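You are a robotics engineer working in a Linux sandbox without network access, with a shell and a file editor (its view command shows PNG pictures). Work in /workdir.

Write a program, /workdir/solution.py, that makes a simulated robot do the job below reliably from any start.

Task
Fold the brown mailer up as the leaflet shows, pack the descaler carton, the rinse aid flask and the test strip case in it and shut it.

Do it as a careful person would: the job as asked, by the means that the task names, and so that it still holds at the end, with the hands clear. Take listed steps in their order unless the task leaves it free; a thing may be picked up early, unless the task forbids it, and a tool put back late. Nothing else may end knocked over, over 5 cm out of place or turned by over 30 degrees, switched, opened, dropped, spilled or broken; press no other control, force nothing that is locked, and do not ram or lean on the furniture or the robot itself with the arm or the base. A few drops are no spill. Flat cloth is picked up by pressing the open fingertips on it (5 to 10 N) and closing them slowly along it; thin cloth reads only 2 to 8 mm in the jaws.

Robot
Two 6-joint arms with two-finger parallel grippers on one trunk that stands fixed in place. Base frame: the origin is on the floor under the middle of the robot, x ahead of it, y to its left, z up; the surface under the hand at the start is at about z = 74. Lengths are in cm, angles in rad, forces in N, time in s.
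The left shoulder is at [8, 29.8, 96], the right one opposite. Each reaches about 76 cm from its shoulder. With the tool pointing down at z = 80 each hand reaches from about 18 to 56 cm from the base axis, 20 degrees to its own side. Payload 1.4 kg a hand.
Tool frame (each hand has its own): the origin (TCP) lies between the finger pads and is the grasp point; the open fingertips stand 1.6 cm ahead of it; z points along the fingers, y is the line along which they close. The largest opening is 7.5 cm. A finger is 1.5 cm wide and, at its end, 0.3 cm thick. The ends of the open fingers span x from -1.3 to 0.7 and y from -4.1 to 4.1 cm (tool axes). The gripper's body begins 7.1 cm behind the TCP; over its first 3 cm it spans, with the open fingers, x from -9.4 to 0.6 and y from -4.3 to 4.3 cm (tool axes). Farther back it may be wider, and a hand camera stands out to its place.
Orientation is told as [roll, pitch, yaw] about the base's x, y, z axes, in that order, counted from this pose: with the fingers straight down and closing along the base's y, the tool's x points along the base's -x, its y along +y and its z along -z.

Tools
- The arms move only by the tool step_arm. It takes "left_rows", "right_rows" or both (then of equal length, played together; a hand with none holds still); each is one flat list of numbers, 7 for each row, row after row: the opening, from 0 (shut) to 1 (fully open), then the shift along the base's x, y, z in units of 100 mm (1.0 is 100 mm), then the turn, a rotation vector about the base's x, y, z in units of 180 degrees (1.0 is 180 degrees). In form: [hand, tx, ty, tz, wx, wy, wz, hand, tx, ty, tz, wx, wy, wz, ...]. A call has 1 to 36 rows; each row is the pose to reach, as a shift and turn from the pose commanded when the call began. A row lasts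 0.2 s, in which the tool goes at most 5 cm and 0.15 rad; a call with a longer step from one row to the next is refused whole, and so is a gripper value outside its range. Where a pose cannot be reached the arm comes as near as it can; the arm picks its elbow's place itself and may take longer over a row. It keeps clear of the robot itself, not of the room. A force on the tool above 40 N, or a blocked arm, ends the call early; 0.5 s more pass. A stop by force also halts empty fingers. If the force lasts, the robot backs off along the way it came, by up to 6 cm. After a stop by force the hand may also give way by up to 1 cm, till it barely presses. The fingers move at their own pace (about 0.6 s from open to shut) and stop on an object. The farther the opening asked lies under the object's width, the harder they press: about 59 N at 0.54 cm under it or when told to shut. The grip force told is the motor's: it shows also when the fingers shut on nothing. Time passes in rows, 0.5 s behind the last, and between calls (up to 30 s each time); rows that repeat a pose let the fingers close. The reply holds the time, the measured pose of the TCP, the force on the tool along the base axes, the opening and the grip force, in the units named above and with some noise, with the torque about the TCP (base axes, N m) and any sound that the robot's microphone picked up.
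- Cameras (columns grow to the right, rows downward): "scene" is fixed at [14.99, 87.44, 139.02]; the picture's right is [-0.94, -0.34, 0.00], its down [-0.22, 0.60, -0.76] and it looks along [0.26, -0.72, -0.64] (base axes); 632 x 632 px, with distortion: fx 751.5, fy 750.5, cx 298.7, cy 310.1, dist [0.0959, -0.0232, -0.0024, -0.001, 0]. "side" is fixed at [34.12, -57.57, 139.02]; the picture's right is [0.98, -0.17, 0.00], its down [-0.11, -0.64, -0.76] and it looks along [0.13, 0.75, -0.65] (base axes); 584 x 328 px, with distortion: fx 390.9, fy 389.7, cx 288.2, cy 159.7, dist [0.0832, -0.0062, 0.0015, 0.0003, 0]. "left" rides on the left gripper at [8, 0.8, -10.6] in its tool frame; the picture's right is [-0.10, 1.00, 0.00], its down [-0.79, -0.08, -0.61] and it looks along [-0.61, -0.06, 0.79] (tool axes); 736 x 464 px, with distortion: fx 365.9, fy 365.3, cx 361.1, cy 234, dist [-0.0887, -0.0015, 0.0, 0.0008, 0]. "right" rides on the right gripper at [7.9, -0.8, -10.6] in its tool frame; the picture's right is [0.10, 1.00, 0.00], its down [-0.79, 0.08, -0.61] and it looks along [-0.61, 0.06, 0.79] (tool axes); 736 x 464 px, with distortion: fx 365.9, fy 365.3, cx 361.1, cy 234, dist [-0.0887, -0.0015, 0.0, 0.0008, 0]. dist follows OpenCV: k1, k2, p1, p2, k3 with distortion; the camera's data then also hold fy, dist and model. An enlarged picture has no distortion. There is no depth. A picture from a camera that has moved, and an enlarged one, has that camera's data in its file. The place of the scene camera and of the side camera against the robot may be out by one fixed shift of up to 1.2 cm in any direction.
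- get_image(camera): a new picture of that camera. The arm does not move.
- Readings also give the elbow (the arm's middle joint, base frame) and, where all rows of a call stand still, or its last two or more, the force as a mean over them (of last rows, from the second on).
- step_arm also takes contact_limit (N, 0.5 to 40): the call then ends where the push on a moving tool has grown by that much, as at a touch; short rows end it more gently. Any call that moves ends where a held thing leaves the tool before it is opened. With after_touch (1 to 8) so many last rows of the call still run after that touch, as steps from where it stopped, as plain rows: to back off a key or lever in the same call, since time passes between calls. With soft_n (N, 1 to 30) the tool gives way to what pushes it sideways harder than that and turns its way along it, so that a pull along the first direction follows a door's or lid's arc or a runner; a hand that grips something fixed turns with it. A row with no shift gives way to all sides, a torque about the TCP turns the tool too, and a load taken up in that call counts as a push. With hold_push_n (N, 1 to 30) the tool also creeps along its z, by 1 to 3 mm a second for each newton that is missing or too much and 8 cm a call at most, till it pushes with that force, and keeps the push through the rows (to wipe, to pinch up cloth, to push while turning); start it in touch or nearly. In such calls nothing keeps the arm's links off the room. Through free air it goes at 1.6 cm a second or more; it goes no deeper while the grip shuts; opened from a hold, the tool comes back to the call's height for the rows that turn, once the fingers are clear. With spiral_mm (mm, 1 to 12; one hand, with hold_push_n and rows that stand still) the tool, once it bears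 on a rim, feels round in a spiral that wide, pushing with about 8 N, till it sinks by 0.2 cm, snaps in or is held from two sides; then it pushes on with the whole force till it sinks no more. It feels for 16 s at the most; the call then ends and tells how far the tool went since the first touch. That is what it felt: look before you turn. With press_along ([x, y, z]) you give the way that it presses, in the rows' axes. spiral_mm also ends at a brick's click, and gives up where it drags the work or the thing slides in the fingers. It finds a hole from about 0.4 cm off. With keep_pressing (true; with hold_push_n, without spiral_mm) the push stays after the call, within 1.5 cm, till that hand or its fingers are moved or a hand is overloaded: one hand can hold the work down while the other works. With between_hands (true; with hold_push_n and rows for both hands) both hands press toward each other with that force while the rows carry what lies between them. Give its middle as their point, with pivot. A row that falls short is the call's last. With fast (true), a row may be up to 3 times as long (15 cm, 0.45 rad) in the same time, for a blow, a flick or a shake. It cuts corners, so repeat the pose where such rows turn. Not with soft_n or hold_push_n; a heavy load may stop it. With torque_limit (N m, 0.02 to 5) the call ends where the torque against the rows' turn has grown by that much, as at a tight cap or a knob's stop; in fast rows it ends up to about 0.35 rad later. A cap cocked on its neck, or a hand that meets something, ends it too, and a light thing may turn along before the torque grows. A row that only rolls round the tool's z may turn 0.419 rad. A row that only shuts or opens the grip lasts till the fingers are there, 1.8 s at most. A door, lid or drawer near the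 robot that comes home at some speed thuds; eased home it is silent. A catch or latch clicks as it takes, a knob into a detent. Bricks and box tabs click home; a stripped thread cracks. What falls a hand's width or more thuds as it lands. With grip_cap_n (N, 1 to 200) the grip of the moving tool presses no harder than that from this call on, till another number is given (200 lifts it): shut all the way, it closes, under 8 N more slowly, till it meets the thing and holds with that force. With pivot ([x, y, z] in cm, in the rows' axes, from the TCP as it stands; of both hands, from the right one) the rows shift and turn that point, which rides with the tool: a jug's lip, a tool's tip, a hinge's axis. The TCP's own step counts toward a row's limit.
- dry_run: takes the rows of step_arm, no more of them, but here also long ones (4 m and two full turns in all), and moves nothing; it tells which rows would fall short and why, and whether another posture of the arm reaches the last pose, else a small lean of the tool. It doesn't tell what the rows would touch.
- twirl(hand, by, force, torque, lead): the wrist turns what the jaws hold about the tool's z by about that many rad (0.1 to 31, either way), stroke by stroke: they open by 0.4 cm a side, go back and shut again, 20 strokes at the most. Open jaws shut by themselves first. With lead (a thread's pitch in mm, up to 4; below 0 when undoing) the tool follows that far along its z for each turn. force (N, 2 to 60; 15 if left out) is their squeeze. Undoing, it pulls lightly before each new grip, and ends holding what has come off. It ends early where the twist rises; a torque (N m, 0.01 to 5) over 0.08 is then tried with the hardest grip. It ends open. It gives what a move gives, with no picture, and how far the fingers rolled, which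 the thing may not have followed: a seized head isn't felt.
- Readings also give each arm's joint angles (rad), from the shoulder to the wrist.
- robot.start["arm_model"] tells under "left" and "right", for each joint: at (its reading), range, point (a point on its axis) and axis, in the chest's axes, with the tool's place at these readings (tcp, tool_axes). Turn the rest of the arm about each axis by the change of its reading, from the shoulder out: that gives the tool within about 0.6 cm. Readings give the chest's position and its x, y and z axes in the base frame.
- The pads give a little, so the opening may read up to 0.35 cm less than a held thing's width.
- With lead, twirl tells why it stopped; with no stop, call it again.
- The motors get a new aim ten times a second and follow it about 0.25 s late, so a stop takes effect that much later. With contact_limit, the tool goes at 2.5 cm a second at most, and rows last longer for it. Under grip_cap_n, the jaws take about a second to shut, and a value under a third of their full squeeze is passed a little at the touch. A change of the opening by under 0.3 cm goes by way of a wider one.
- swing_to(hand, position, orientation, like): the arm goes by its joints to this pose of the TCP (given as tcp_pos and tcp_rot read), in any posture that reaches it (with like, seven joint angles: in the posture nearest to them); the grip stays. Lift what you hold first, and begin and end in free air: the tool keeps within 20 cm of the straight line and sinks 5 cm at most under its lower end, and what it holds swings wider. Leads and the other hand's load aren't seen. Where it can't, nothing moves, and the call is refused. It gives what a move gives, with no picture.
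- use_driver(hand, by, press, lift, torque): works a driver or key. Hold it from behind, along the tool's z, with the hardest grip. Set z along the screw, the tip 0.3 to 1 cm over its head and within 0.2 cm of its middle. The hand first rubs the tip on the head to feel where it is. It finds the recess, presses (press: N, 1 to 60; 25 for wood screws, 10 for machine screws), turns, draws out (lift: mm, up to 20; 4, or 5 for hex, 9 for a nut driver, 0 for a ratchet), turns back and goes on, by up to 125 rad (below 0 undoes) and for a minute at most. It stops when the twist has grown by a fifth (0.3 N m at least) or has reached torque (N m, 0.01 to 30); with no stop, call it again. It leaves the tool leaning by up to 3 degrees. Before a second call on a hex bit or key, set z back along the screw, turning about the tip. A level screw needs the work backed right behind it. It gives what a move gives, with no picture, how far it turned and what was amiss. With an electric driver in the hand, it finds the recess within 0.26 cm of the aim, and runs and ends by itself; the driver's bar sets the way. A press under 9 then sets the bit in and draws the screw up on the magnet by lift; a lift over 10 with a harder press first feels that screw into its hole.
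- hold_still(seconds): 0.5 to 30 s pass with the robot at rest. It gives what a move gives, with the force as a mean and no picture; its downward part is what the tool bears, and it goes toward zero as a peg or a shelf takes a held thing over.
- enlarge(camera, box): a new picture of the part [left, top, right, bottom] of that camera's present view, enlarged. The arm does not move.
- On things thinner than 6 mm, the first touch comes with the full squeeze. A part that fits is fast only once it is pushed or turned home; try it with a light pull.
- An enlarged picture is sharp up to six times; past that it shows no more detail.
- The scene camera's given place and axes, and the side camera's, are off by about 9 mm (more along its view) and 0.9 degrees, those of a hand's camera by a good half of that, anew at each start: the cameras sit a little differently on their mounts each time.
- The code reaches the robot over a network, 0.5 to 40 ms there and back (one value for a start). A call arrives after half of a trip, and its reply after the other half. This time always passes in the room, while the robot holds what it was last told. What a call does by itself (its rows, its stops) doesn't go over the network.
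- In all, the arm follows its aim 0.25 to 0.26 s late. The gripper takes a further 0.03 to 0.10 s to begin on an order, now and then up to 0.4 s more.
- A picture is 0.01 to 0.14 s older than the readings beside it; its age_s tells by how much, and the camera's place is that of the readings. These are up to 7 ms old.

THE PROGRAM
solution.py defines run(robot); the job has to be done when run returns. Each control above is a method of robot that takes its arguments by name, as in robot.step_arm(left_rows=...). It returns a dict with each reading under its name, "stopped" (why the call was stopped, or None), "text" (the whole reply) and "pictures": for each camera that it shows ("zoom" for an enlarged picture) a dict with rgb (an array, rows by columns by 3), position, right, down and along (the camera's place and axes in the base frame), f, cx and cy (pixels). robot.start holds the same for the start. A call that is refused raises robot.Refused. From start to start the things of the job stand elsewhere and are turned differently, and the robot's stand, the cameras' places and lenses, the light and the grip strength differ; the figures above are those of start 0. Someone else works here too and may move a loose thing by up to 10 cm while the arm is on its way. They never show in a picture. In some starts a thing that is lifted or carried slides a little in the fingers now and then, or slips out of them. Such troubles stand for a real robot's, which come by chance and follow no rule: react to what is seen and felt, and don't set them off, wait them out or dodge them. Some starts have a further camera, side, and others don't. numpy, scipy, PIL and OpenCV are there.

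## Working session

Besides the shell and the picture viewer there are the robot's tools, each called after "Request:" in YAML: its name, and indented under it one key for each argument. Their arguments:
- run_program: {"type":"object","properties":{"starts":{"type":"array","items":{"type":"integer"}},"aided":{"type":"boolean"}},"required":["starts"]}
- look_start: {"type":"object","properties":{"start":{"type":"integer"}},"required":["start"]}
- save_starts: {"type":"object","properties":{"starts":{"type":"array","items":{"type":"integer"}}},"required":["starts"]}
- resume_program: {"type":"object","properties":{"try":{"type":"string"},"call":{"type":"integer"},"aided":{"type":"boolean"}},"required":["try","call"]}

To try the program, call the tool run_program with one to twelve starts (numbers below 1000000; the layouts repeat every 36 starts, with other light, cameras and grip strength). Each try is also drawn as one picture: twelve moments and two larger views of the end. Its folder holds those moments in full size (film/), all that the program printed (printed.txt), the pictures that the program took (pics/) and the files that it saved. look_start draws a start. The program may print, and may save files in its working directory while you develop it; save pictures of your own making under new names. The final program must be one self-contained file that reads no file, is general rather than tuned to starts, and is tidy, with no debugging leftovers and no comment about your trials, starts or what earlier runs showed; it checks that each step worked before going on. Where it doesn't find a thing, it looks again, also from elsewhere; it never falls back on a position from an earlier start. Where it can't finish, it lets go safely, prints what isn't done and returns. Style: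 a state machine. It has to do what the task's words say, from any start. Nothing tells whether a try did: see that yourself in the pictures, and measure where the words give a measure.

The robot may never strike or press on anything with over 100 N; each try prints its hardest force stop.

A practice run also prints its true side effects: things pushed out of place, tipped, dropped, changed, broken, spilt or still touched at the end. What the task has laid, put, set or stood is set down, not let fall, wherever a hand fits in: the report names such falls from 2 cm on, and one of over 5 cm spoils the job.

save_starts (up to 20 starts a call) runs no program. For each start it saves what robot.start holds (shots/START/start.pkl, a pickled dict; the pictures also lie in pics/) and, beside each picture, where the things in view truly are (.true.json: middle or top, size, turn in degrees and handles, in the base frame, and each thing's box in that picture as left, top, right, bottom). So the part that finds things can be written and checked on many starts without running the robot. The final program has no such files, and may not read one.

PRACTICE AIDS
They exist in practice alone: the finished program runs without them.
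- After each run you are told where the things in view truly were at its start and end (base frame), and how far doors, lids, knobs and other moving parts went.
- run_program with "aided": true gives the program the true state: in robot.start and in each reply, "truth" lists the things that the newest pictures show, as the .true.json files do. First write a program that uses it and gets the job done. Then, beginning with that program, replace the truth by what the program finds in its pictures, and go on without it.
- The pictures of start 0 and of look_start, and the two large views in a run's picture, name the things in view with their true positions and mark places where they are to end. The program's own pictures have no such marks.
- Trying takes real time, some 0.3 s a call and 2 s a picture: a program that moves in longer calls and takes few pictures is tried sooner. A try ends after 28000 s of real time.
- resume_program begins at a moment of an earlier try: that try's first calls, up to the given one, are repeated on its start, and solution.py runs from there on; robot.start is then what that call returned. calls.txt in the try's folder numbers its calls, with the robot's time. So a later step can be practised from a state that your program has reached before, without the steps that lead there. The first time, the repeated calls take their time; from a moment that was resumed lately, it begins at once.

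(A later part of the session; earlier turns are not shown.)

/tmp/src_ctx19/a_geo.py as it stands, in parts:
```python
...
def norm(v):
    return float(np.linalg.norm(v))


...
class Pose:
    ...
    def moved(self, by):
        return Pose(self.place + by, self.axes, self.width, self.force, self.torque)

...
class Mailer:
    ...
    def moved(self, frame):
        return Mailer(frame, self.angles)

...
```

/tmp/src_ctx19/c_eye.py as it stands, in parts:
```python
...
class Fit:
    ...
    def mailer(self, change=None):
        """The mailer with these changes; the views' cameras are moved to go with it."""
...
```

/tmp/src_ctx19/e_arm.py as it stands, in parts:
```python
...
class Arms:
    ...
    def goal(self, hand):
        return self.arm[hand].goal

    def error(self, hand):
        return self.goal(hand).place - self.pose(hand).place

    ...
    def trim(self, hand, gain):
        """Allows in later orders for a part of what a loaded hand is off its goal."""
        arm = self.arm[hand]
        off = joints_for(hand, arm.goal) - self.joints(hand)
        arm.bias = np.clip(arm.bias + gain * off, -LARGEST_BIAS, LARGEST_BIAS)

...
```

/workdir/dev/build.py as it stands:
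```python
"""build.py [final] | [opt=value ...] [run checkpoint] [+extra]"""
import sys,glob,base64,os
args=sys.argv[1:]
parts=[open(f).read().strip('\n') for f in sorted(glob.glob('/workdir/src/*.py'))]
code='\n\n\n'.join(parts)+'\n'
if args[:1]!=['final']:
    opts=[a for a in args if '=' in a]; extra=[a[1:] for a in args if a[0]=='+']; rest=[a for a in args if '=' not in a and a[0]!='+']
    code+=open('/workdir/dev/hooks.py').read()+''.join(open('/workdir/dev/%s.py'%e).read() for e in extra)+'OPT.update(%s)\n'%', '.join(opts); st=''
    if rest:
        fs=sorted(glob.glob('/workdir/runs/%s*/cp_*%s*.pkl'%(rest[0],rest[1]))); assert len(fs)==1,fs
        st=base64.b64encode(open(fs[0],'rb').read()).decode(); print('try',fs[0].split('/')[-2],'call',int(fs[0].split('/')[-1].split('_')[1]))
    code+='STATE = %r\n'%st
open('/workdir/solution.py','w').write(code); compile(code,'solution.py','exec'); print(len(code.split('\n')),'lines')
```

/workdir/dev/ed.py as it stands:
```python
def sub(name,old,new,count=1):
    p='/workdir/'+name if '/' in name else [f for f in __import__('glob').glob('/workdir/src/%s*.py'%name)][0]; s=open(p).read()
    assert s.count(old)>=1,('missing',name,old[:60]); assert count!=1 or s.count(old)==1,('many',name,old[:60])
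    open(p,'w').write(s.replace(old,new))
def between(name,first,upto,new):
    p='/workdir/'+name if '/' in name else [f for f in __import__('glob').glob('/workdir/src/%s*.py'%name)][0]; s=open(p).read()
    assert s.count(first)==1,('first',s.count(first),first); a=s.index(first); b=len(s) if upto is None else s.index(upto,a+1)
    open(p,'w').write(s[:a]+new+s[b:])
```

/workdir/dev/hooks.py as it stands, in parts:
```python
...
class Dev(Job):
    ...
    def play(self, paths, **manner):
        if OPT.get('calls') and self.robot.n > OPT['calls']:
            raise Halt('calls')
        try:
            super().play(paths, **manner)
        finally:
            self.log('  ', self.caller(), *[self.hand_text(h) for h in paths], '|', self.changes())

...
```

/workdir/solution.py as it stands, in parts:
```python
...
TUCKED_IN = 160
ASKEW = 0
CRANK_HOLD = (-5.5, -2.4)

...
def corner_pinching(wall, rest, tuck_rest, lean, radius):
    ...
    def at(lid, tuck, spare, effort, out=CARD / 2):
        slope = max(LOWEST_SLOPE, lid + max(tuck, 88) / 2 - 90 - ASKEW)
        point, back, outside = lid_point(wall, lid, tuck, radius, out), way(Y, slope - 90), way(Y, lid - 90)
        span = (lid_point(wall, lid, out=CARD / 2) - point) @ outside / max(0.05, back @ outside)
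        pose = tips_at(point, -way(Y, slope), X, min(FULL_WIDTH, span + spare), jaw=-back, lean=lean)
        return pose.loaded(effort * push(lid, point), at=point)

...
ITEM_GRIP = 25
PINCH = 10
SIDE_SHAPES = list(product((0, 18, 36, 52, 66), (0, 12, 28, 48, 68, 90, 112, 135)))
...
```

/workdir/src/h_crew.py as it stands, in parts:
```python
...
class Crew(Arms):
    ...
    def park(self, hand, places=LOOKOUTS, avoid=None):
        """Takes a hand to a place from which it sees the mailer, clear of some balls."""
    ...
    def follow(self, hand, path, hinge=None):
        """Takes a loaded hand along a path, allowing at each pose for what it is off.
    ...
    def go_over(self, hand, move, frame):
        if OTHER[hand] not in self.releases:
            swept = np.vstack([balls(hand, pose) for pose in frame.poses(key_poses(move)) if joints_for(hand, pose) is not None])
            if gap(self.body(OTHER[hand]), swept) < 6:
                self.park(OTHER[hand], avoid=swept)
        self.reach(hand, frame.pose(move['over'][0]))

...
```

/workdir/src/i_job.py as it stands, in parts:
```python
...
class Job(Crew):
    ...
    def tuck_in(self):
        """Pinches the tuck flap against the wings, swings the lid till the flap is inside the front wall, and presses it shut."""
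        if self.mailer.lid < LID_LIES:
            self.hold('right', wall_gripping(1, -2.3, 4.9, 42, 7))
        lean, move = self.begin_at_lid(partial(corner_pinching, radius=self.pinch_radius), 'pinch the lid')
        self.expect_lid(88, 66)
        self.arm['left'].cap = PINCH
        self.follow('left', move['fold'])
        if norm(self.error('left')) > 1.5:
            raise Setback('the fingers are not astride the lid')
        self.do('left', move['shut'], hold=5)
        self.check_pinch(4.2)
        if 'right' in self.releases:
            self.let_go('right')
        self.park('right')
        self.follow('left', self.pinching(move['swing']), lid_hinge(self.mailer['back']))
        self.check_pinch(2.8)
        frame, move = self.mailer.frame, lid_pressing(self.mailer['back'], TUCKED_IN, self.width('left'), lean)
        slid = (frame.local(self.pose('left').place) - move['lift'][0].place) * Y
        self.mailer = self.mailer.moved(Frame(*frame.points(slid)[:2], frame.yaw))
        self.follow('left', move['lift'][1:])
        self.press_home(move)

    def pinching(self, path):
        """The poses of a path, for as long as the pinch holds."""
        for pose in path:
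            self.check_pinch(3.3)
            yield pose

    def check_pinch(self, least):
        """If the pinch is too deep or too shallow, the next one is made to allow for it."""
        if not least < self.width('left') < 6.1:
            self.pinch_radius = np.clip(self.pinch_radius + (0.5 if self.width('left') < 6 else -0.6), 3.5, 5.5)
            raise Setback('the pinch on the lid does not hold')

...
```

Request:
resume_program:
  try: "077_start5"
  call: 589
  aided: true

```text
start 5: the program ran to its end; ended at 965 s after 56 calls; force stops 0; side effects: none; picture: runs/079_start5/film.png
truly, at the start (base frame, cm): brown mailer middle [42.0, -16.5, 74.1], turned -94.0 degrees; descaler carton middle [52.0, -37.9, 74.9], turned 28.0 degrees; brown mailer inside top [42.4, -16.5, 74.3], turned -94.0 degrees; rinse aid flask middle [65.3, 17.0, 75.0], turned -40.0 degrees; test strip case middle [64.9, -38.4, 74.8], turned 87.0 degrees; brown mailer right front ear middle [32.5, -27.7, 74.1], turned to -0.0 degrees (shut 90.0, open 0.0); brown mailer left front ear middle [34.2, -4.0, 74.1], turned to -0.0 degrees (shut 90.0, open 0.0); brown mailer right outer wall middle [41.1, -29.8, 74.1], turned to -0.0 degrees (shut 90.0, open 0.0); brown mailer right wall top middle [40.8, -33.5, 74.1], turned to 0.0 degrees (shut 90.0, open 0.0); brown mailer right inner wall middle [40.5, -37.2, 74.1], turned to 0.0 degrees (shut 90.0, open 0.0); brown mailer front wall middle [33.2, -15.8, 74.1], turned to 0.0 degrees (shut 90.0, open 0.0); brown mailer left outer wall middle [43.0, -3.2, 74.1], turned to -0.0 degrees (shut 90.0, open 0.0); brown mailer left wall top middle [43.3, 0.6, 74.1], turned to 0.0 degrees (shut 90.0, open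 0.0); brown mailer left inner wall middle [43.6, 4.3, 74.1], turned to 0.0 degrees (shut 90.0, open 0.0); brown mailer right back ear middle [49.9, -29.0, 74.1], turned to 0.0 degrees (shut 90.0, open 0.0); brown mailer back wall middle [50.9, -17.1, 74.1], turned to -0.0 degrees (shut 90.0, open 0.0)
truly, at the end (base frame, cm): brown mailer middle [39.2, 10.1, 74.1], turned -8.0 degrees; brown mailer inside top [39.2, 10.5, 74.3], turned -8.0 degrees; rinse aid flask middle [40.1, 12.8, 78.7], turned -8.0 degrees; brown mailer left wall top middle [29.8, 11.4, 81.1], turned to 82.3 degrees (shut 90.0, open 0.0); brown mailer left back ear middle [30.2, 14.5, 77.5], turned to 89.5 degrees (shut 90.0, open 0.0); brown mailer left lid wing middle [31.1, 11.8, 78.3], turned to 101.3 degrees (shut 90.0, open 0.0); brown mailer lid middle [39.2, 10.5, 80.8], turned to 94.5 degrees (shut 90.0, open 0.0); brown mailer left inner wall middle [30.1, 11.4, 77.7], turned to 97.0 degrees (shut 90.0, open 0.0); brown mailer left outer wall middle [29.4, 11.5, 77.6], turned to 89.6 degrees (shut 90.0, open 0.0); brown mailer back wall middle [39.9, 15.6, 77.6], turned to 88.0 degrees (shut 90.0, open 0.0); brown mailer tuck flap middle [38.5, 5.2, 77.5], turned to 84.7 degrees (shut 90.0, open 0.0); brown mailer right wall top middle [48.6, 8.8, 81.1], turned to 85.1 degrees (shut 90.0, open 0.0); brown mailer front wall middle [38.4, 4.4, 77.6], turned to 83.8 degrees (shut 90.0, open 0.0); brown mailer right lid wing middle [47.6, 9.5, 78.3], turned to 96.7 degrees (shut 90.0, open 0.0); brown mailer right inner wall middle [48.2, 8.9, 77.7], turned to 94.3 degrees (shut 90.0, open 0.0); brown mailer right outer wall middle [49.0, 8.8, 77.6], turned to 89.6 degrees (shut 90.0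, open 0.0)
truly, parts that move: brown mailer right front ear turns from 90 (shut) to 0 (open) degrees: -0 at the start, -0 to 89.5 on the way, 89.5 at the end; brown mailer left front ear turns from 90 (shut) to 0 (open) degrees: -0 at the start, -0 to 89.5 on the way, 89.5 at the end; brown mailer right outer wall turns from 90 (shut) to 0 (open) degrees: -0 at the start, -0 to 89.7 on the way, 89.6 at the end; brown mailer right wall top turns from 90 (shut) to 0 (open) degrees: 0 at the start, 0 to 85.1 on the way, 85.1 at the end; brown mailer right inner wall turns from 90 (shut) to 0 (open) degrees: 0 at the start, 0 to 95.3 on the way, 94.3 at the end; brown mailer front wall turns from 90 (shut) to 0 (open) degrees: 0 at the start, 0 to 86 on the way, 83.8 at the end; brown mailer left outer wall turns from 90 (shut) to 0 (open) degrees: -0 at the start, -0 to 89.6 on the way, 89.6 at the end; brown mailer left wall top turns from 90 (shut) to 0 (open) degrees: 0 at the start, 0 to 82.3 on the way, 82.3 at the end
tuck_in: the pinch on the lid does not hold
The mailer is packed and shut.
tuck_@884 ! tuck_@923 end t965
```

```bash
cd /workdir; W=110 dev/show 079_start5 0 9999 "settle\| off \|hold>\|look"
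```

```text
== 079_start5
589 t 884 STATE tuck_in
597 t 892 tuck_in>hold:441 r e[0 0 -0] F[-2 -4 8] w0.86
604 t 901 tuck_in>follow:445 l e[0 0.1 0.2] F[1 3 -1] w5.64 | L-60 K74 carton[38.6, 6.9, 75.2] y172 t0
605 t 902 tuck_in>follow:445 l e[0.1 0 0.2] F[2 3 0] w6.02 | L-47 K88
606 t 904 tuck_in>follow:445 l e[0.2 0 0.3] F[2 3 0] w6.26 | L-36 K102
607 t 905 tuck_in>follow:445 l e[0.1 -0.1 0.4] F[0 2 3] w6.28 | L-31 K115
608 t 906 tuck_in:448 l e[0.1 0 0.5] F[0 0 2] w5.86 | L-27
609 t 909 tuck_in>let_go:451 r e[-0.1 0.1 0.7] F[3 2 -1] w2.96
611 t 913 tuck_in>follow:453 l e[0.2 0.4 -0.3] F[0 2 2] w4.75 | L-10 mailer[38.3, 5.4, 74.1] y-8 t0 case[38.2,
612 t 915 tuck_in>follow:453 l e[0.1 0.6 -0.7] F[-1 -1 3] w4.10 | L10
613 t 916 tuck_in>follow:453 l e[0 1.1 -0.6] F[-4 -2 6] w3.71 | L30
614 t 917 tuck_in>follow:453 l e[-0.3 -0.3 0 ] F[-3 0 3] w3.30 | L56 mailer[38.9, 8.0, 74.1] y-6 t0 case[38.8,
614 t 917 SETBACK
615 t 920 recover>back_off:50 l e[-0.3 0 0.1] F[0 0 -1] w5.29 | L11 K68 mailer[38.9, 8.5, 74.1] y-7 t0 case[38
619 t 923 STATE tuck_in
625 t 929 tuck_in>follow:445 l e[0.1 0.1 -0.1] F[0 1 4] w7.50 | L16 K74
626 t 930 tuck_in>follow:445 l e[0.1 -0.2 0.2] F[1 -1 2] w7.50 | L22 K83
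627 t 931 tuck_in>follow:445 l e[0 0.2 0.2] F[-2 -2 2] w7.51 | K92
628 t 932 tuck_in>follow:445 l e[0.1 -0.4 0.2] F[1 -2 4] w6.87 | K108 mailer[38.9, 8.5, 74.6] y-7 t5 case[38.8
629 t 934 tuck_in:448 l e[0.1 -0.5 0.5] F[0 -2 4] w4.92 | L34 K115 mailer[38.9, 8.7, 75.4] y-7 t14 case[38.9, 
630 t 936 tuck_in>follow:453 l e[0.1 0.3 -0.2] F[-3 -1 4] w4.38 | L29 mailer[38.9, 8.8, 74.2] y-8 t0 case[38.8
631 t 937 tuck_in>follow:453 l e[0.1 0.3 -0.3] F[-3 0 3] w4.38 | L41
632 t 938 tuck_in>follow:453 l e[0 0.4 -0.1] F[-3 0 3] w4.40 | L55
633 t 940 tuck_in>follow:453 l e[-0.1 -0.1 -0.4] F[-3 1 3] w3.68 | L69 mailer[39.2, 9.7, 74.1] y-7 t0 case[39.
634 t 941 tuck_in>follow:453 l e[-0.1 0.1 0.1] F[-3 3 3] w3.67 | L86
635 t 942 tuck_in>follow:458 l e[-0.1 0.1 1.1] F[2 -2 -0] w4.15 | F84 K92 mailer[39.3, 10.1, 74.1] y-7 t0 case
636 t 943 tuck_in>follow:458 l e[0.7 -0.5 1.2] F[4 -2 1] w4.00 | L83
637 t 944 tuck_in>follow:458 l e[0.7 -0.7 0.7] F[3 -2 0] w4.69
638 t 946 tuck_in>press_home:459 l e[1 -1 0.4] F[0 1 12] w7.51 | L94 K85
639 t 947 tuck_in>press_home:459 l e[-0.1 -0.3 0.3] F[2 -1 13] w7.51
640 t 960 wait 12
641 t 962 press_home>let_go:459 l e[-0.4 0 0.3] F[0 -1 -0] w7.51
645 t 965 END tuck_@884 ! tuck_@923
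```

```bash
cd /workdir; sim/run - <<'E'
from ed import *
between('h',"    def follow(self, hand, path, hinge=None):","    def go_over(",'''    def follow(self, hand, path, hinge=None):
        """Takes a loaded hand along a path, allowing at each pose for what it is off.

        Round a hinge that runs along the mailer's x, the hand may sink toward the hinge.
        """
        frame, arm, sunk = self.mailer.frame, self.arm[hand], 0.0
        for pose in path:
            radius = 0 * X if hinge is None else (pose.place - hinge) * (0, 1, 1)
            radius = frame.axes @ radius / max(norm(radius), 1)
            deeper = max(0, self.error(hand) @ radius)
            arm.goal, sunk = arm.goal.moved(-deeper * radius), sunk + deeper
            self.trim(hand, 0.5 * (pose is not path[0]))
            self.play({hand: [frame.pose(pose).moved(-sunk * radius)]}, step=1)

''')
E
grep -n "follow(" src/*.py | grep -v follow_item
```

```text
src/h_crew.py:126:    def follow(self, hand, path, hinge=None):
src/i_job.py:231:        self.follow(hand, move['fold'] + move['fold'][-1:])
src/i_job.py:450:        self.follow('left', move['fold'])
src/i_job.py:458:        self.follow('left', self.pinching(move['swing']), lid_hinge(self.mailer['back']))
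src/i_job.py:463:        self.follow('left', move['lift'][1:])
```

```bash
cd /workdir; sim/run - <<'E'
from ed import *
sub('h',"""        for pose in path:
            radius = 0 * X if hinge""","""        for count, pose in enumerate(path):
            radius = 0 * X if hinge""")
sub('h',"self.trim(hand, 0.5 * (pose is not path[0]))","self.trim(hand, 0.5 if count else 0)")
sub('i',"""            self.check_pinch(3.3)
""","""            self.check_pinch(2.75 if pose is path[-1] else 3.2)
""")
sub('i',"""        self.park('right')
        self.follow('left', self.pinching""","""        self.park('right')
        self.arm['left'].bias = np.zeros(6)
        self.follow('left', self.pinching""")
E
python3 dev/build.py g="{'PINCH':8,'ASKEW':5}" 077_start5 0589_tuck_in
```

```text
try 077_start5 call 589
2709 lines
```

Request:
resume_program:
  try: "077_start5"
  call: 589
  aided: true

```text
start 5: the program ran to its end; ended at 947 s after 41 calls; force stops 0; side effects: none; picture: runs/080_start5/film.png
truly, at the start (base frame, cm): brown mailer middle [42.0, -16.5, 74.1], turned -94.0 degrees; descaler carton middle [52.0, -37.9, 74.9], turned 28.0 degrees; brown mailer inside top [42.4, -16.5, 74.3], turned -94.0 degrees; rinse aid flask middle [65.3, 17.0, 75.0], turned -40.0 degrees; test strip case middle [64.9, -38.4, 74.8], turned 87.0 degrees; brown mailer right front ear middle [32.5, -27.7, 74.1], turned to -0.0 degrees (shut 90.0, open 0.0); brown mailer left front ear middle [34.2, -4.0, 74.1], turned to -0.0 degrees (shut 90.0, open 0.0); brown mailer right outer wall middle [41.1, -29.8, 74.1], turned to -0.0 degrees (shut 90.0, open 0.0); brown mailer right wall top middle [40.8, -33.5, 74.1], turned to 0.0 degrees (shut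 90.0, open 0.0); brown mailer right inner wall middle [40.5, -37.2, 74.1], turned to 0.0 degrees (shut 90.0, open 0.0); brown mailer front wall middle [33.2, -15.8, 74.1], turned to 0.0 degrees (shut 90.0, open 0.0); brown mailer left outer wall middle [43.0, -3.2, 74.1], turned to -0.0 degrees (shut 90.0, open 0.0); brown mailer left wall top middle [43.3, 0.6, 74.1], turned to 0.0 degrees (shut 90.0, open 0.0); brown mailer left inner wall middle [43.6, 4.3, 74.1], turned to 0.0 degrees (shut 90.0, open 0.0); brown mailer right back ear middle [49.9, -29.0, 74.1], turned to 0.0 degrees (shut 90.0, open 0.0); brown mailer back wall middle [50.9, -17.1, 74.1], turned to -0.0 degrees (shut 90.0, open 0.0)
truly, at the end (base frame, cm): brown mailer middle [38.8, 10.5, 74.1], turned -6.0 degrees; brown mailer inside top [38.9, 10.8, 74.3], turned -6.0 degrees; rinse aid flask middle [39.5, 11.0, 78.7], turned -5.0 degrees; brown mailer left wall top middle [29.3, 11.5, 81.1], turned to 82.3 degrees (shut 90.0, open 0.0); brown mailer left back ear middle [29.7, 14.5, 77.5], turned to 89.5 degrees (shut 90.0, open 0.0); brown mailer left lid wing middle [30.7, 11.7, 78.3], turned to 101.5 degrees (shut 90.0, open 0.0); brown mailer lid middle [38.8, 10.7, 80.8], turned to 93.1 degrees (shut 90.0, open 0.0); brown mailer left inner wall middle [29.7, 11.4, 77.7], turned to 97.0 degrees (shut 90.0, open 0.0); brown mailer left outer wall middle [29.0, 11.5, 77.6], turned to 89.6 degrees (shut 90.0, open 0.0); brown mailer back wall middle [39.4, 15.9, 77.6], turned to 89.4 degrees (shut 90.0, open 0.0); brown mailer right wall top middle [48.3, 9.4, 81.1], turned to 84.8 degrees (shut 90.0, open 0.0); brown mailer tuck flap middle [38.3, 5.4, 77.5], turned to 86.2 degrees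 (shut 90.0, open 0.0); brown mailer front wall middle [38.2, 4.7, 77.5], turned to 83.1 degrees (shut 90.0, open 0.0); brown mailer right lid wing middle [47.2, 9.9, 78.3], turned to 96.7 degrees (shut 90.0, open 0.0); brown mailer right inner wall middle [47.9, 9.5, 77.7], turned to 94.6 degrees (shut 90.0, open 0.0); brown mailer right outer wall middle [48.6, 9.4, 77.6], turned to 89.6 degrees (shut 90.0, open 0.0)
truly, parts that move: brown mailer right front ear turns from 90 (shut) to 0 (open) degrees: -0 at the start, -0 to 89.5 on the way, 89.5 at the end; brown mailer left front ear turns from 90 (shut) to 0 (open) degrees: -0 at the start, -0 to 89.5 on the way, 89.5 at the end; brown mailer right outer wall turns from 90 (shut) to 0 (open) degrees: -0 at the start, -0 to 89.9 on the way, 89.6 at the end; brown mailer right wall top turns from 90 (shut) to 0 (open) degrees: 0 at the start, 0 to 84.9 on the way, 84.8 at the end; brown mailer right inner wall turns from 90 (shut) to 0 (open) degrees: 0 at the start, 0 to 95.6 on the way, 94.6 at the end; brown mailer front wall turns from 90 (shut) to 0 (open) degrees: 0 at the start, 0 to 86 on the way, 83.1 at the end; brown mailer left outer wall turns from 90 (shut) to 0 (open) degrees: -0 at the start, -0 to 89.6 on the way, 89.6 at the end; brown mailer left wall top turns from 90 (shut) to 0 (open) degrees: 0 at the start, 0 to 82.3 on the way, 82.3 at the end
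The mailer is packed and shut.
tuck_@884 end t946
```

```bash
cd /workdir; W=100 dev/show 080_start5 0 9999 "settle\| off \|hold>\|look"
```

```text
== 080_start5
589 t 884 STATE tuck_in
598 t 893 tuck_in>hold:441 r e[-0.1 0 0.1] F[0 -2 6] w0.86
607 t 903 tuck_in>follow:445 l e[0.2 0 -0.1] F[2 3 -2] w5.64 | L-59 K74
608 t 905 tuck_in>follow:445 l e[0.2 -0.1 0.2] F[1 2 0] w6.02 | L-47 K88
609 t 906 tuck_in>follow:445 l e[0.3 0 0.4] F[1 3 1] w6.28 | L-37 K104
610 t 908 tuck_in>follow:445 l e[0.1 -0.1 0.4] F[-1 2 5] w6.27 | L-32 K115
611 t 909 tuck_in:448 l e[0 0 0.4] F[-1 2 2] w5.72 | L-29
612 t 912 tuck_in>let_go:451 r e[-0.1 0.1 0.8] F[5 3 0] w2.96
614 t 916 tuck_in>follow:454 l e[0 0.3 -0.4] F[0 0 2] w5.00 | L-10 mailer[38.5, 5.9, 74.1] y-9 t0 ca
615 t 918 tuck_in>follow:454 l e[0 0.5 -0.7] F[-1 0 4] w4.49 | L10
616 t 919 tuck_in>follow:454 l e[0 0.8 -0.4] F[-3 -2 7] w4.46 | L30
617 t 920 tuck_in>follow:454 l e[0 0.3 -0.1] F[-2 -1 5] w4.45 | L52 mailer[38.7, 6.6, 74.4] y-8 t3 c
618 t 922 tuck_in>follow:454 l e[-0.2 -0.9 0.2] F[-2 1 3] w3.31 | L71 mailer[39.2, 9.2, 74.1] y-6 t0
619 t 923 tuck_in>follow:454 l e[-0.1 -0.4 0.3] F[-2 1 2] w3.08 | L87
620 t 924 tuck_in>follow:459 l e[0.3 -0.8 1 ] F[3 -3 1] w3.49 | F83 L80 K95 mailer[38.9, 10.5, 74.1]
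621 t 925 tuck_in>follow:459 l e[1 -1.1 0.9] F[2 -2 1] w3.49
622 t 926 tuck_in>follow:459 l e[0.9 -1.2 0.6] F[2 -1 -0] w4.07
623 t 928 tuck_in>press_home:460 l e[1.2 -1.1 0.5] F[0 0 13] w7.51 | L93 K86
624 t 929 tuck_in>press_home:460 l e[-0.1 -0.2 0.3] F[2 -2 11] w7.47
625 t 941 wait 12
626 t 944 press_home>let_go:460 l e[-0.3 0 0 ] F[0 0 -2] w7.47
630 t 946 END tuck_@884
```

```bash
cd /workdir; sim/run - <<'E'
from ed import *
sub('f',"lid + max(tuck, 88) / 2 - 90 - ASKEW)","lid + max(tuck, 88) / 2 - 95)")
sub('f',"ASKEW = 0\n","")
sub('i',"PINCH = 10","PINCH = 8")
E
python3 dev/build.py final; cp solution.py /workdir/keep_081.py
```

```text
2489 lines
```

Request:
run_program:
  starts: [100,101,102,103,104,105]

```text
start 100: the program ran to its end; ended at 886 s after 489 calls; force stops 0; side effects: none; picture: runs/081_start100/film.png
truly, at the start (base frame, cm): brown mailer middle [37.6, 10.0, 74.1], turned -92.0 degrees; descaler carton middle [26.6, -11.8, 74.9], turned -90.0 degrees; brown mailer inside top [38.0, 10.0, 74.3], turned -92.0 degrees; rinse aid flask middle [56.4, 36.2, 75.0], turned -105.0 degrees; test strip case middle [46.9, -11.3, 74.8], turned 122.0 degrees; brown mailer right front ear middle [28.6, -1.7, 74.1], turned to -0.0 degrees (shut 90.0, open 0.0); brown mailer right outer wall middle [37.2, -3.3, 74.1], turned to -0.0 degrees (shut 90.0, open 0.0); brown mailer right wall top middle [37.1, -7.1, 74.1], turned to 0.0 degrees (shut 90.0, open 0.0); brown mailer right inner wall middle [37.0, -10.8, 74.1], turned to 0.0 degrees (shut 90.0, open 0.0); brown mailer front wall middle [28.8, 10.2, 74.1], turned to 0.0 degrees (shut 90.0, open 0.0); brown mailer left front ear middle [29.2, 22.1, 74.1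], turned to -0.0 degrees (shut 90.0, open 0.0); brown mailer right back ear middle [46.0, -2.2, 74.1], turned to 0.0 degrees (shut 90.0, open 0.0); brown mailer left outer wall middle [38.0, 23.3, 74.1], turned to -0.0 degrees (shut 90.0, open 0.0); brown mailer left wall top middle [38.1, 27.0, 74.1], turned to 0.0 degrees (shut 90.0, open 0.0); brown mailer left inner wall middle [38.2, 30.8, 74.1], turned to 0.0 degrees (shut 90.0, open 0.0); brown mailer back wall middle [46.5, 9.7, 74.1], turned to -0.0 degrees (shut 90.0, open 0.0)
truly, at the end (base frame, cm): brown mailer middle [39.7, -0.8, 74.1], turned -89.0 degrees; descaler carton middle [40.1, -0.3, 76.8], turned -89.0 degrees; brown mailer inside top [40.1, -0.8, 74.3], turned -89.0 degrees; rinse aid flask middle [47.5, 33.2, 75.0], turned -102.0 degrees; test strip case middle [39.8, -0.9, 75.1], turned -90.0 degrees; brown mailer right wall top middle [40.0, -10.3, 81.1], turned to 82.2 degrees (shut 90.0, open 0.0); brown mailer left wall top middle [39.5, 8.7, 81.1], turned to 81.7 degrees (shut 90.0, open 0.0); brown mailer right front ear middle [36.7, -10.4, 77.6], turned to 89.5 degrees (shut 90.0, open 0.0); brown mailer left front ear middle [36.3, 8.6, 77.6], turned to 89.5 degrees (shut 90.0, open 0.0); brown mailer left outer wall middle [39.5, 9.0, 77.6], turned to 89.6 degrees (shut 90.0, open 0.0); brown mailer right outer wall middle [40.0, -10.7, 77.6], turned to 89.6 degrees (shut 90.0, open 0.0); brown mailer right inner wall middle [39.9, -10.0, 77.7], turned to 97.2 degrees (shut 90.0, open 0.0); brown mailer left inner wall middle [39.5, 8.3, 77.8], turned to 97.6 degrees (shut 90.0, open 0.0); brown mailer left back ear middle [42.6, 8.7, 77.5], turned to 89.5 degrees (shut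 90.0, open 0.0); brown mailer right back ear middle [43.0, -10.3, 77.5], turned to 89.5 degrees (shut 90.0, open 0.0); brown mailer left lid wing middle [49.9, 7.6, 84.2], turned to 101.8 degrees (shut 90.0, open 0.0)
truly, parts that move: brown mailer right front ear turns from 90 (shut) to 0 (open) degrees: -0 at the start, -19.4 to 155.8 on the way, 89.5 at the end; brown mailer right outer wall turns from 90 (shut) to 0 (open) degrees: -0 at the start, -1.8 to 90.4 on the way, 89.6 at the end; brown mailer right wall top turns from 90 (shut) to 0 (open) degrees: 0 at the start, -1 to 98.6 on the way, 82.2 at the end; brown mailer right inner wall turns from 90 (shut) to 0 (open) degrees: 0 at the start, 0 to 111.4 on the way, 97.2 at the end; brown mailer front wall turns from 90 (shut) to 0 (open) degrees: 0 at the start, 0 to 143.6 on the way, 86.2 at the end; brown mailer left front ear turns from 90 (shut) to 0 (open) degrees: -0 at the start, -19.4 to 154.7 on the way, 89.5 at the end; brown mailer right back ear turns from 90 (shut) to 0 (open) degrees: 0 at the start, -27.9 to 149 on the way, 89.5 at the end; brown mailer left outer wall turns from 90 (shut) to 0 (open) degrees: -0 at the start, -0.9 to 90.4 on the way, 89.6 at the end
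pack rinse aid flask: the rinse aid flask is not under the hand
pack rinse aid flask: the rinse aid flask is not under the hand
pack rinse aid flask: the rinse aid flask is not under the hand
pack rinse aid flask: the rinse aid flask is not under the hand
pack rinse aid flask: the rinse aid flask is not under the hand
pack rinse aid flask: the rinse aid flask is not under the hand
Not done: the step "find rinse aid flask" keeps failing. Not packed: rinse aid flask. The mailer is not shut.

start 101: the program ran to its end; ended at 1096 s after 595 calls; force stops 0; side effects: none; picture: runs/081_start101/film.png
truly, at the start (base frame, cm): brown mailer middle [45.7, 17.2, 74.1], turned 161.0 degrees; descaler carton middle [40.8, -18.4, 74.9], turned -81.0 degrees; brown mailer inside top [45.6, 16.8, 74.3], turned 161.0 degrees; rinse aid flask middle [37.2, 43.3, 75.0], turned 120.0 degrees; test strip case middle [50.2, -18.9, 74.8], turned 113.0 degrees; brown mailer right lid wing middle [29.3, 4.4, 74.1], turned to 0.0 degrees (shut 90.0, open 0.0); brown mailer tuck flap middle [37.1, -7.2, 74.1], turned to -0.0 degrees (shut 90.0, open 0.0); brown mailer lid middle [39.9, 0.6, 74.1], turned to -0.0 degrees (shut 90.0, open 0.0); brown mailer right wall top middle [29.6, 22.8, 74.1], turned to -0.0 degrees (shut 90.0, open 0.0); brown mailer right inner wall middle [26.0, 24.1, 74.1], turned to -0.0 degrees (shut 90.0, open 0.0); brown mailer right outer wall middle [33.1, 21.6, 74.1], turned to -0.0 degrees (shut 90.0, open 0.0); brown mailer right front ear middle [37.3, 29.3, 74.1], turned to -0.0 degrees (shut 90.0, open 0.0); brown mailer right back ear middle [31.6, 12.9, 74.1], turned to 0.0 degrees (shut 90.0, open 0.0); brown mailer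 back wall middle [42.8, 8.8, 74.1], turned to -0.0 degrees (shut 90.0, open 0.0); brown mailer front wall middle [48.6, 25.5, 74.1], turned to 0.0 degrees (shut 90.0, open 0.0); brown mailer left lid wing middle [50.5, -3.1, 74.1], turned to 0.0 degrees (shut 90.0, open 0.0)
truly, at the end (base frame, cm): brown mailer middle [40.3, 7.8, 74.1], turned -9.0 degrees; descaler carton middle [40.5, 8.1, 76.8], turned -10.0 degrees; brown mailer inside top [40.4, 8.2, 74.3], turned -9.0 degrees; rinse aid flask middle [39.2, 8.5, 78.7], turned 172.0 degrees; test strip case middle [40.4, 8.3, 75.1], turned -10.0 degrees; brown mailer left wall top middle [30.9, 9.3, 81.1], turned to 82.0 degrees (shut 90.0, open 0.0); brown mailer left back ear middle [31.4, 12.3, 77.5], turned to 89.5 degrees (shut 90.0, open 0.0); brown mailer left lid wing middle [32.3, 9.5, 78.3], turned to 101.7 degrees (shut 90.0, open 0.0); brown mailer lid middle [40.4, 8.1, 80.8], turned to 93.5 degrees (shut 90.0, open 0.0); brown mailer left inner wall middle [31.3, 9.2, 77.8], turned to 97.3 degrees (shut 90.0, open 0.0); brown mailer back wall middle [41.1, 13.2, 77.6], turned to 89.0 degrees (shut 90.0, open 0.0); brown mailer left outer wall middle [30.6, 9.3, 77.6], turned to 89.6 degrees (shut 90.0, open 0.0); brown mailer left front ear middle [30.4, 5.9, 77.7], turned to 89.7 degrees (shut 90.0, open 0.0); brown mailer right wall top middle [49.7, 6.4, 81.1], turned to 82.4 degrees (shut 90.0, open 0.0); brown mailer tuck flap middle [39.6, 2.9, 77.5], turned to 85.7 degrees (shut 90.0, open 0.0); brown mailer front wall middle [39.5, 2.1, 77.5], turned to 82.7 degrees (shut 90.0, open 0.0)
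truly, parts that move: brown mailer right lid wing turns from 90 (shut) to 0 (open) degrees: 0 at the start, 0 to 172 on the way, 96 at the end; brown mailer tuck flap turns from 90 (shut) to 0 (open) degrees: -0 at the start, -0 to 114.6 on the way, 85.7 at the end; brown mailer lid turns from 90 (shut) to 0 (open) degrees: -0 at the start, -132 to 93.5 on the way, 93.5 at the end; brown mailer right wall top turns from 90 (shut) to 0 (open) degrees: -0 at the start, -1.4 to 99.6 on the way, 82.4 at the end; brown mailer right inner wall turns from 90 (shut) to 0 (open) degrees: -0 at the start, -0 to 112.4 on the way, 97 at the end; brown mailer right outer wall turns from 90 (shut) to 0 (open) degrees: -0 at the start, -2.1 to 90.4 on the way, 89.6 at the end; brown mailer right front ear turns from 90 (shut) to 0 (open) degrees: -0 at the start, -19.6 to 154.8 on the way, 89.8 at the end; brown mailer right back ear turns from 90 (shut) to 0 (open) degrees: 0 at the start, -16 to 148.8 on the way, 89.5 at the end
fold right wing: an arm fell short
fold right wing: an arm fell short
fold right wing: an arm fell short
pack descaler carton: an arm was stopped
pack rinse aid flask: the rinse aid flask lies elsewhere now
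The mailer is packed and shut.

start 102: the program ran to its end; ended at 1379 s after 795 calls; force stops 0; side effects: none; picture: runs/081_start102/film.png
truly, at the start (base frame, cm): brown mailer middle [27.8, 8.9, 74.1], turned -96.0 degrees; descaler carton middle [27.8, -24.0, 74.9], turned -81.0 degrees; brown mailer inside top [28.2, 8.8, 74.3], turned -96.0 degrees; rinse aid flask middle [37.7, 41.6, 75.0], turned 139.0 degrees; test strip case middle [40.2, -15.0, 74.8], turned 48.0 degrees; brown mailer left back ear middle [37.8, 19.7, 74.1], turned to 0.0 degrees (shut 90.0, open 0.0); brown mailer left outer wall middle [29.3, 22.1, 74.1], turned to -0.0 degrees (shut 90.0, open 0.0); brown mailer left wall top middle [29.7, 25.8, 74.1], turned to 0.0 degrees (shut 90.0, open 0.0); brown mailer right outer wall middle [26.3, -4.4, 74.1], turned to -0.0 degrees (shut 90.0, open 0.0); brown mailer right wall top middle [25.9, -8.1, 74.1], turned to 0.0 degrees (shut 90.0, open 0.0); brown mailer back wall middle [36.6, 7.9, 74.1], turned to -0.0 degrees (shut 90.0, open 0.0); brown mailer right inner wall middle [25.5, -11.8, 74.1], turned to 0.0 degrees (shut 90.0, open 0.0); brown mailer left inner wall middle [30.1, 29.5, 74.1], turned to 0.0 degrees (shut 90.0, open 0.0); brown mailer left lid wing middle [46.5, 18.1, 74.1], turned to 0.0 degrees (shut 90.0, open 0.0); brown mailer right back ear middle [35.1, -3.9, 74.1], turned to 0.0 degrees (shut 90.0, open 0.0); brown mailer right front ear middle [17.8, -2.0, 74.1], turned to -0.0 degrees (shut 90.0, open 0.0)
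truly, at the end (base frame, cm): brown mailer middle [39.4, 0.7, 74.1], turned -90.0 degrees; descaler carton middle [40.5, 1.1, 75.2], turned 90.0 degrees; brown mailer inside top [39.8, 0.7, 74.3], turned -90.0 degrees; rinse aid flask middle [37.7, 41.6, 75.0], turned 139.0 degrees; test strip case middle [40.2, 0.9, 76.9], turned 91.0 degrees; brown mailer left wall top middle [39.4, 10.2, 81.1], turned to 82.1 degrees (shut 90.0, open 0.0); brown mailer right wall top middle [39.5, -8.8, 81.1], turned to 81.9 degrees (shut 90.0, open 0.0); brown mailer left front ear middle [36.1, 10.2, 77.6], turned to 89.5 degrees (shut 90.0, open 0.0); brown mailer right front ear middle [36.2, -8.8, 77.6], turned to 89.5 degrees (shut 90.0, open 0.0); brown mailer left outer wall middle [39.4, 10.6, 77.6], turned to 89.6 degrees (shut 90.0, open 0.0); brown mailer right outer wall middle [39.5, -9.1, 77.6], turned to 89.6 degrees (shut 90.0, open 0.0); brown mailer left inner wall middle [39.4, 9.9, 77.8], turned to 97.3 degrees (shut 90.0, open 0.0); brown mailer right inner wall middle [39.5, -8.4, 77.8], turned to 97.4 degrees (shut 90.0, open 0.0); brown mailer left back ear middle [42.6, 10.2, 77.6], turned to 89.5 degrees (shut 90.0, open 0.0); brown mailer right back ear middle [42.7, -8.8, 77.6], turned to 89.5 degrees (shut 90.0, open 0.0); brown mailer right lid wing middle [50.2, -7.9, 84.1], turned to 89.7 degrees (shut 90.0, open 0.0)
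truly, parts that move: brown mailer left back ear turns from 90 (shut) to 0 (open) degrees: 0 at the start, -27.3 to 149.8 on the way, 89.5 at the end; brown mailer left outer wall turns from 90 (shut) to 0 (open) degrees: -0 at the start, -3.4 to 90.4 on the way, 89.6 at the end; brown mailer left wall top turns from 90 (shut) to 0 (open) degrees: 0 at the start, -1.1 to 98.6 on the way, 82.1 at the end; brown mailer right outer wall turns from 90 (shut) to 0 (open) degrees: -0 at the start, -3.3 to 90.4 on the way, 89.6 at the end; brown mailer right wall top turns from 90 (shut) to 0 (open) degrees: 0 at the start, -1.4 to 99.2 on the way, 81.9 at the end; brown mailer back wall turns from 90 (shut) to 0 (open) degrees: -0 at the start, -0.1 to 146.4 on the way, 86.4 at the end; brown mailer right inner wall turns from 90 (shut) to 0 (open) degrees: 0 at the start, 0 to 112.3 on the way, 97.4 at the end; brown mailer left inner wall turns from 90 (shut) to 0 (open) degrees: 0 at the start, 0 to 112.8 on the way, 97.3 at the end
survey: the rinse aid flask is nowhere to be seen
survey: the rinse aid flask is nowhere to be seen
survey: the rinse aid flask is nowhere to be seen
survey: the rinse aid flask is nowhere to be seen
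pack rinse aid flask: the rinse aid flask is not under the hand
find rinse aid flask: the rinse aid flask is nowhere to be seen
find rinse aid flask: the rinse aid flask is nowhere to be seen
find rinse aid flask: the rinse aid flask is nowhere to be seen
find rinse aid flask: the rinse aid flask is nowhere to be seen
find rinse aid flask: the rinse aid flask is nowhere to be seen
Not done: the step "find rinse aid flask" keeps failing. Not packed: rinse aid flask. The mailer is not shut.

start 103: the program ran to its end; ended at 994 s after 555 calls; force stops 0; side effects: none; picture: runs/081_start103/film.png
truly, at the start (base frame, cm): brown mailer middle [39.0, 0.7, 74.1], turned -143.0 degrees; descaler carton middle [34.5, -24.8, 74.9], turned -138.0 degrees; brown mailer inside top [39.2, 0.4, 74.3], turned -143.0 degrees; rinse aid flask middle [35.1, 28.5, 75.0], turned -53.0 degrees; test strip case middle [51.4, -34.4, 74.8], turned 92.0 degrees; brown mailer front wall middle [33.6, 7.8, 74.1], turned to 0.0 degrees (shut 90.0, open 0.0); brown mailer right lid wing middle [40.7, -20.0, 74.1], turned to 0.0 degrees (shut 90.0, open 0.0); brown mailer right back ear middle [34.8, -13.4, 74.1], turned to 0.0 degrees (shut 90.0, open 0.0); brown mailer left front ear middle [43.1, 14.9, 74.1], turned to -0.0 degrees (shut 90.0, open 0.0); brown mailer right front ear middle [24.2, 0.4, 74.1], turned to -0.0 degrees (shut 90.0, open 0.0); brown mailer right wall top middle [25.4, -9.6, 74.1], turned to -0.0 degrees (shut 90.0, open 0.0); brown mailer right outer wall middle [28.4, -7.3, 74.1], turned to -0.0 degrees (shut 90.0, open 0.0); brown mailer right inner wall middle [22.4, -11.9, 74.1], turned to 0.0 degrees (shut 90.0, open 0.0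); brown mailer left outer wall middle [49.5, 8.8, 74.1], turned to -0.0 degrees (shut 90.0, open 0.0); brown mailer lid middle [49.6, -13.2, 74.1], turned to -0.0 degrees (shut 90.0, open 0.0); brown mailer back wall middle [44.3, -6.3, 74.1], turned to -0.0 degrees (shut 90.0, open 0.0)
truly, at the end (base frame, cm): brown mailer middle [38.4, 7.8, 74.1], turned -10.0 degrees; descaler carton middle [38.3, 8.2, 76.8], turned -10.0 degrees; brown mailer inside top [38.5, 8.2, 74.3], turned -10.0 degrees; rinse aid flask middle [38.4, 8.1, 78.7], turned -9.0 degrees; test strip case middle [38.7, 8.2, 75.1], turned -10.0 degrees; brown mailer left wall top middle [29.0, 9.5, 81.1], turned to 82.9 degrees (shut 90.0, open 0.0); brown mailer left back ear middle [29.6, 12.7, 77.6], turned to 89.4 degrees (shut 90.0, open 0.0); brown mailer left lid wing middle [30.5, 10.1, 78.3], turned to 101.5 degrees (shut 90.0, open 0.0); brown mailer lid middle [38.5, 8.5, 80.8], turned to 97.0 degrees (shut 90.0, open 0.0); brown mailer left inner wall middle [29.4, 9.4, 77.7], turned to 96.5 degrees (shut 90.0, open 0.0); brown mailer left outer wall middle [28.7, 9.5, 77.6], turned to 89.6 degrees (shut 90.0, open 0.0); brown mailer back wall middle [39.4, 13.4, 77.6], turned to 85.5 degrees (shut 90.0, open 0.0); brown mailer left front ear middle [28.5, 6.3, 77.6], turned to 89.5 degrees (shut 90.0, open 0.0); brown mailer tuck flap middle [37.6, 3.1, 77.5], turned to 81.9 degrees (shut 90.0, open 0.0); brown mailer right wall top middle [47.8, 6.1, 81.1], turned to 84.8 degrees (shut 90.0, open 0.0); brown mailer front wall middle [37.4, 2.3, 77.6], turned to 86.2 degrees (shut 90.0, open 0.0)
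truly, parts that move: brown mailer front wall turns from 90 (shut) to 0 (open) degrees: 0 at the start, 0 to 144.7 on the way, 86.2 at the end; brown mailer right lid wing turns from 90 (shut) to 0 (open) degrees: 0 at the start, 0 to 172 on the way, 95.8 at the end; brown mailer right back ear turns from 90 (shut) to 0 (open) degrees: 0 at the start, -27.9 to 149 on the way, 89.4 at the end; brown mailer left front ear turns from 90 (shut) to 0 (open) degrees: -0 at the start, -22.4 to 155.4 on the way, 89.5 at the end; brown mailer right front ear turns from 90 (shut) to 0 (open) degrees: -0 at the start, -22.4 to 155.2 on the way, 89.4 at the end; brown mailer right wall top turns from 90 (shut) to 0 (open) degrees: -0 at the start, -0.8 to 100.7 on the way, 84.8 at the end; brown mailer right outer wall turns from 90 (shut) to 0 (open) degrees: -0 at the start, -4.8 to 90.4 on the way, 89.6 at the end; brown mailer right inner wall turns from 90 (shut) to 0 (open) degrees: 0 at the start, 0 to 107 on the way, 94.6 at the end
shift rinse aid flask: the rinse aid flask lies elsewhere now
The mailer is packed and shut.

start 104: the program ran to its end; ended at 979 s after 536 calls; force stops 0; side effects: none; picture: runs/081_start104/film.png
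truly, at the start (base frame, cm): brown mailer middle [33.1, 16.3, 74.1], turned -95.0 degrees; descaler carton middle [33.6, -22.2, 74.9], turned -112.0 degrees; brown mailer inside top [33.5, 16.3, 74.3], turned -95.0 degrees; rinse aid flask middle [26.3, 42.1, 75.0], turned -117.0 degrees; test strip case middle [53.8, -7.1, 74.8], turned -50.0 degrees; brown mailer right inner wall middle [31.5, -4.4, 74.1], turned to 0.0 degrees (shut 90.0, open 0.0); brown mailer right wall top middle [31.8, -0.7, 74.1], turned to 0.0 degrees (shut 90.0, open 0.0); brown mailer right outer wall middle [32.1, 3.1, 74.1], turned to -0.0 degrees (shut 90.0, open 0.0); brown mailer right front ear middle [23.5, 5.2, 74.1], turned to -0.0 degrees (shut 90.0, open 0.0); brown mailer right back ear middle [40.9, 3.8, 74.1], turned to 0.0 degrees (shut 90.0, open 0.0); brown mailer left front ear middle [25.4, 28.9, 74.1], turned to -0.0 degrees (shut 90.0, open 0.0); brown mailer left outer wall middle [34.2, 29.6, 74.1], turned to -0.0 degrees (shut 90.0, open 0.0); brown mailer left wall top middle [34.5, 33.4, 74.1], turned to 0.0 degrees (shut 90.0, open 0.0); brown mailer front wall middle [24.3, 17.0, 74.1], turned to 0.0 degrees (shut 90.0, open 0.0); brown mailer left inner wall middle [34.8, 37.1, 74.1], turned to 0.0 degrees (shut 90.0, open 0.0); brown mailer left back ear middle [42.8, 27.5, 74.1], turned to 0.0 degrees (shut 90.0, open 0.0)
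truly, at the end (base frame, cm): brown mailer middle [40.3, 8.1, 74.1], turned -8.0 degrees; descaler carton middle [40.1, 8.4, 76.8], turned -9.0 degrees; brown mailer inside top [40.3, 8.5, 74.3], turned -8.0 degrees; rinse aid flask middle [39.1, 8.9, 78.7], turned 172.0 degrees; test strip case middle [40.1, 8.6, 75.1], turned -9.0 degrees; brown mailer left wall top middle [30.8, 9.5, 81.1], turned to 82.3 degrees (shut 90.0, open 0.0); brown mailer left back ear middle [31.3, 12.6, 77.5], turned to 89.5 degrees (shut 90.0, open 0.0); brown mailer left lid wing middle [32.2, 9.8, 78.3], turned to 101.0 degrees (shut 90.0, open 0.0); brown mailer lid middle [40.3, 8.4, 80.8], turned to 93.9 degrees (shut 90.0, open 0.0); brown mailer left inner wall middle [31.2, 9.5, 77.7], turned to 97.1 degrees (shut 90.0, open 0.0); brown mailer left outer wall middle [30.5, 9.6, 77.6], turned to 89.6 degrees (shut 90.0, open 0.0); brown mailer back wall middle [41.1, 13.6, 77.6], turned to 88.6 degrees (shut 90.0, open 0.0); brown mailer left front ear middle [30.4, 6.1, 77.7], turned to 89.5 degrees (shut 90.0, open 0.0); brown mailer tuck flap middle [39.5, 3.2, 77.5], turned to 85.3 degrees (shut 90.0, open 0.0); brown mailer right wall top middle [49.7, 6.7, 81.1], turned to 84.8 degrees (shut 90.0, open 0.0); brown mailer front wall middle [39.4, 2.4, 77.5], turned to 82.9 degrees (shut 90.0, open 0.0)
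truly, parts that move: brown mailer right inner wall turns from 90 (shut) to 0 (open) degrees: 0 at the start, 0 to 113.1 on the way, 94.6 at the end; brown mailer right wall top turns from 90 (shut) to 0 (open) degrees: 0 at the start, -1.3 to 99.8 on the way, 84.8 at the end; brown mailer right outer wall turns from 90 (shut) to 0 (open) degrees: -0 at the start, -1.2 to 90.4 on the way, 89.6 at the end; brown mailer right front ear turns from 90 (shut) to 0 (open) degrees: -0 at the start, -14.1 to 154.6 on the way, 89.7 at the end; brown mailer right back ear turns from 90 (shut) to 0 (open) degrees: 0 at the start, -27.9 to 149 on the way, 89.5 at the end; brown mailer left front ear turns from 90 (shut) to 0 (open) degrees: -0 at the start, -14.1 to 154.7 on the way, 89.5 at the end; brown mailer left outer wall turns from 90 (shut) to 0 (open) degrees: -0 at the start, -4.9 to 90.4 on the way, 89.6 at the end; brown mailer left wall top turns from 90 (shut) to 0 (open) degrees: 0 at the start, -1.3 to 99.2 on the way, 82.3 at the end
The mailer is packed and shut.

start 105: the program ran to its end; ended at 942 s after 518 calls; force stops 0; side effects: none; picture: runs/081_start105/film.png
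truly, at the start (base frame, cm): brown mailer middle [35.0, 0.5, 74.1], turned -141.0 degrees; descaler carton middle [29.3, -29.3, 74.9], turned -41.0 degrees; brown mailer inside top [35.2, 0.1, 74.3], turned -141.0 degrees; rinse aid flask middle [32.2, 26.7, 75.0], turned 15.0 degrees; test strip case middle [53.3, -31.3, 74.8], turned -29.0 degrees; brown mailer front wall middle [29.5, 7.4, 74.1], turned to 0.0 degrees (shut 90.0, open 0.0); brown mailer right front ear middle [20.3, -0.1, 74.1], turned to -0.0 degrees (shut 90.0, open 0.0); brown mailer right back ear middle [31.1, -13.8, 74.1], turned to 0.0 degrees (shut 90.0, open 0.0); brown mailer right outer wall middle [24.6, -7.8, 74.1], turned to -0.0 degrees (shut 90.0, open 0.0); brown mailer right lid wing middle [37.1, -20.3, 74.1], turned to 0.0 degrees (shut 90.0, open 0.0); brown mailer right wall top middle [21.6, -10.2, 74.1], turned to -0.0 degrees (shut 90.0, open 0.0); brown mailer left front ear middle [38.9, 14.7, 74.1], turned to -0.0 degrees (shut 90.0, open 0.0); brown mailer right inner wall middle [18.7, -12.5, 74.1], turned to -0.0 degrees (shut 90.0, open 0.0); brown mailer back wall middle [40.5, -6.5, 74.1], turned to -0.0 degrees (shut 90.0, open 0.0); brown mailer left outer wall middle [45.4, 8.7, 74.1], turned to -0.0 degrees (shut 90.0, open 0.0); brown mailer lid middle [45.9, -13.3, 74.1], turned to -0.0 degrees (shut 90.0, open 0.0)
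truly, at the end (base frame, cm): brown mailer middle [38.0, 8.2, 74.1], turned -9.0 degrees; descaler carton middle [38.3, 8.5, 76.8], turned 171.0 degrees; brown mailer inside top [38.1, 8.6, 74.3], turned -9.0 degrees; rinse aid flask middle [38.6, 8.4, 78.7], turned -9.0 degrees; test strip case middle [38.4, 8.5, 75.1], turned 172.0 degrees; brown mailer left wall top middle [28.6, 9.8, 81.1], turned to 82.6 degrees (shut 90.0, open 0.0); brown mailer left back ear middle [29.1, 12.9, 77.6], turned to 89.5 degrees (shut 90.0, open 0.0); brown mailer left lid wing middle [29.9, 9.8, 79.0], turned to 101.3 degrees (shut 90.0, open 0.0); brown mailer lid middle [38.1, 8.7, 81.5], turned to 87.0 degrees (shut 90.0, open 0.0); brown mailer left inner wall middle [29.0, 9.7, 77.7], turned to 96.7 degrees (shut 90.0, open 0.0); brown mailer back wall middle [38.9, 13.7, 77.6], turned to 87.6 degrees (shut 90.0, open 0.0); brown mailer left outer wall middle [28.3, 9.8, 77.6], turned to 89.6 degrees (shut 90.0, open 0.0); brown mailer left front ear middle [28.1, 6.6, 77.6], turned to 89.5 degrees (shut 90.0, open 0.0); brown mailer tuck flap middle [37.2, 3.3, 78.9], turned to 90.8 degrees (shut 90.0, open 0.0); brown mailer right wall top middle [47.4, 6.7, 81.1], turned to 84.3 degrees (shut 90.0, open 0.0); brown mailer right lid wing middle [46.3, 7.1, 79.0], turned to 96.2 degrees (shut 90.0, open 0.0)
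truly, parts that move: brown mailer front wall turns from 90 (shut) to 0 (open) degrees: 0 at the start, 0 to 144.6 on the way, 85.7 at the end; brown mailer right front ear turns from 90 (shut) to 0 (open) degrees: -0 at the start, -22 to 154.5 on the way, 89.5 at the end; brown mailer right back ear turns from 90 (shut) to 0 (open) degrees: 0 at the start, -27.9 to 148.8 on the way, 89.5 at the end; brown mailer right outer wall turns from 90 (shut) to 0 (open) degrees: -0 at the start, -0.8 to 90.4 on the way, 89.6 at the end; brown mailer right lid wing turns from 90 (shut) to 0 (open) degrees: 0 at the start, 0 to 172 on the way, 96.2 at the end; brown mailer right wall top turns from 90 (shut) to 0 (open) degrees: -0 at the start, -1 to 98.7 on the way, 84.3 at the end; brown mailer left front ear turns from 90 (shut) to 0 (open) degrees: -0 at the start, -22 to 155.4 on the way, 89.5 at the end; brown mailer right inner wall turns from 90 (shut) to 0 (open) degrees: -0 at the start, -0 to 108.1 on the way, 95 at the end
tuck_in: the pinch on the lid does not hold
The mailer is packed and shut.
```

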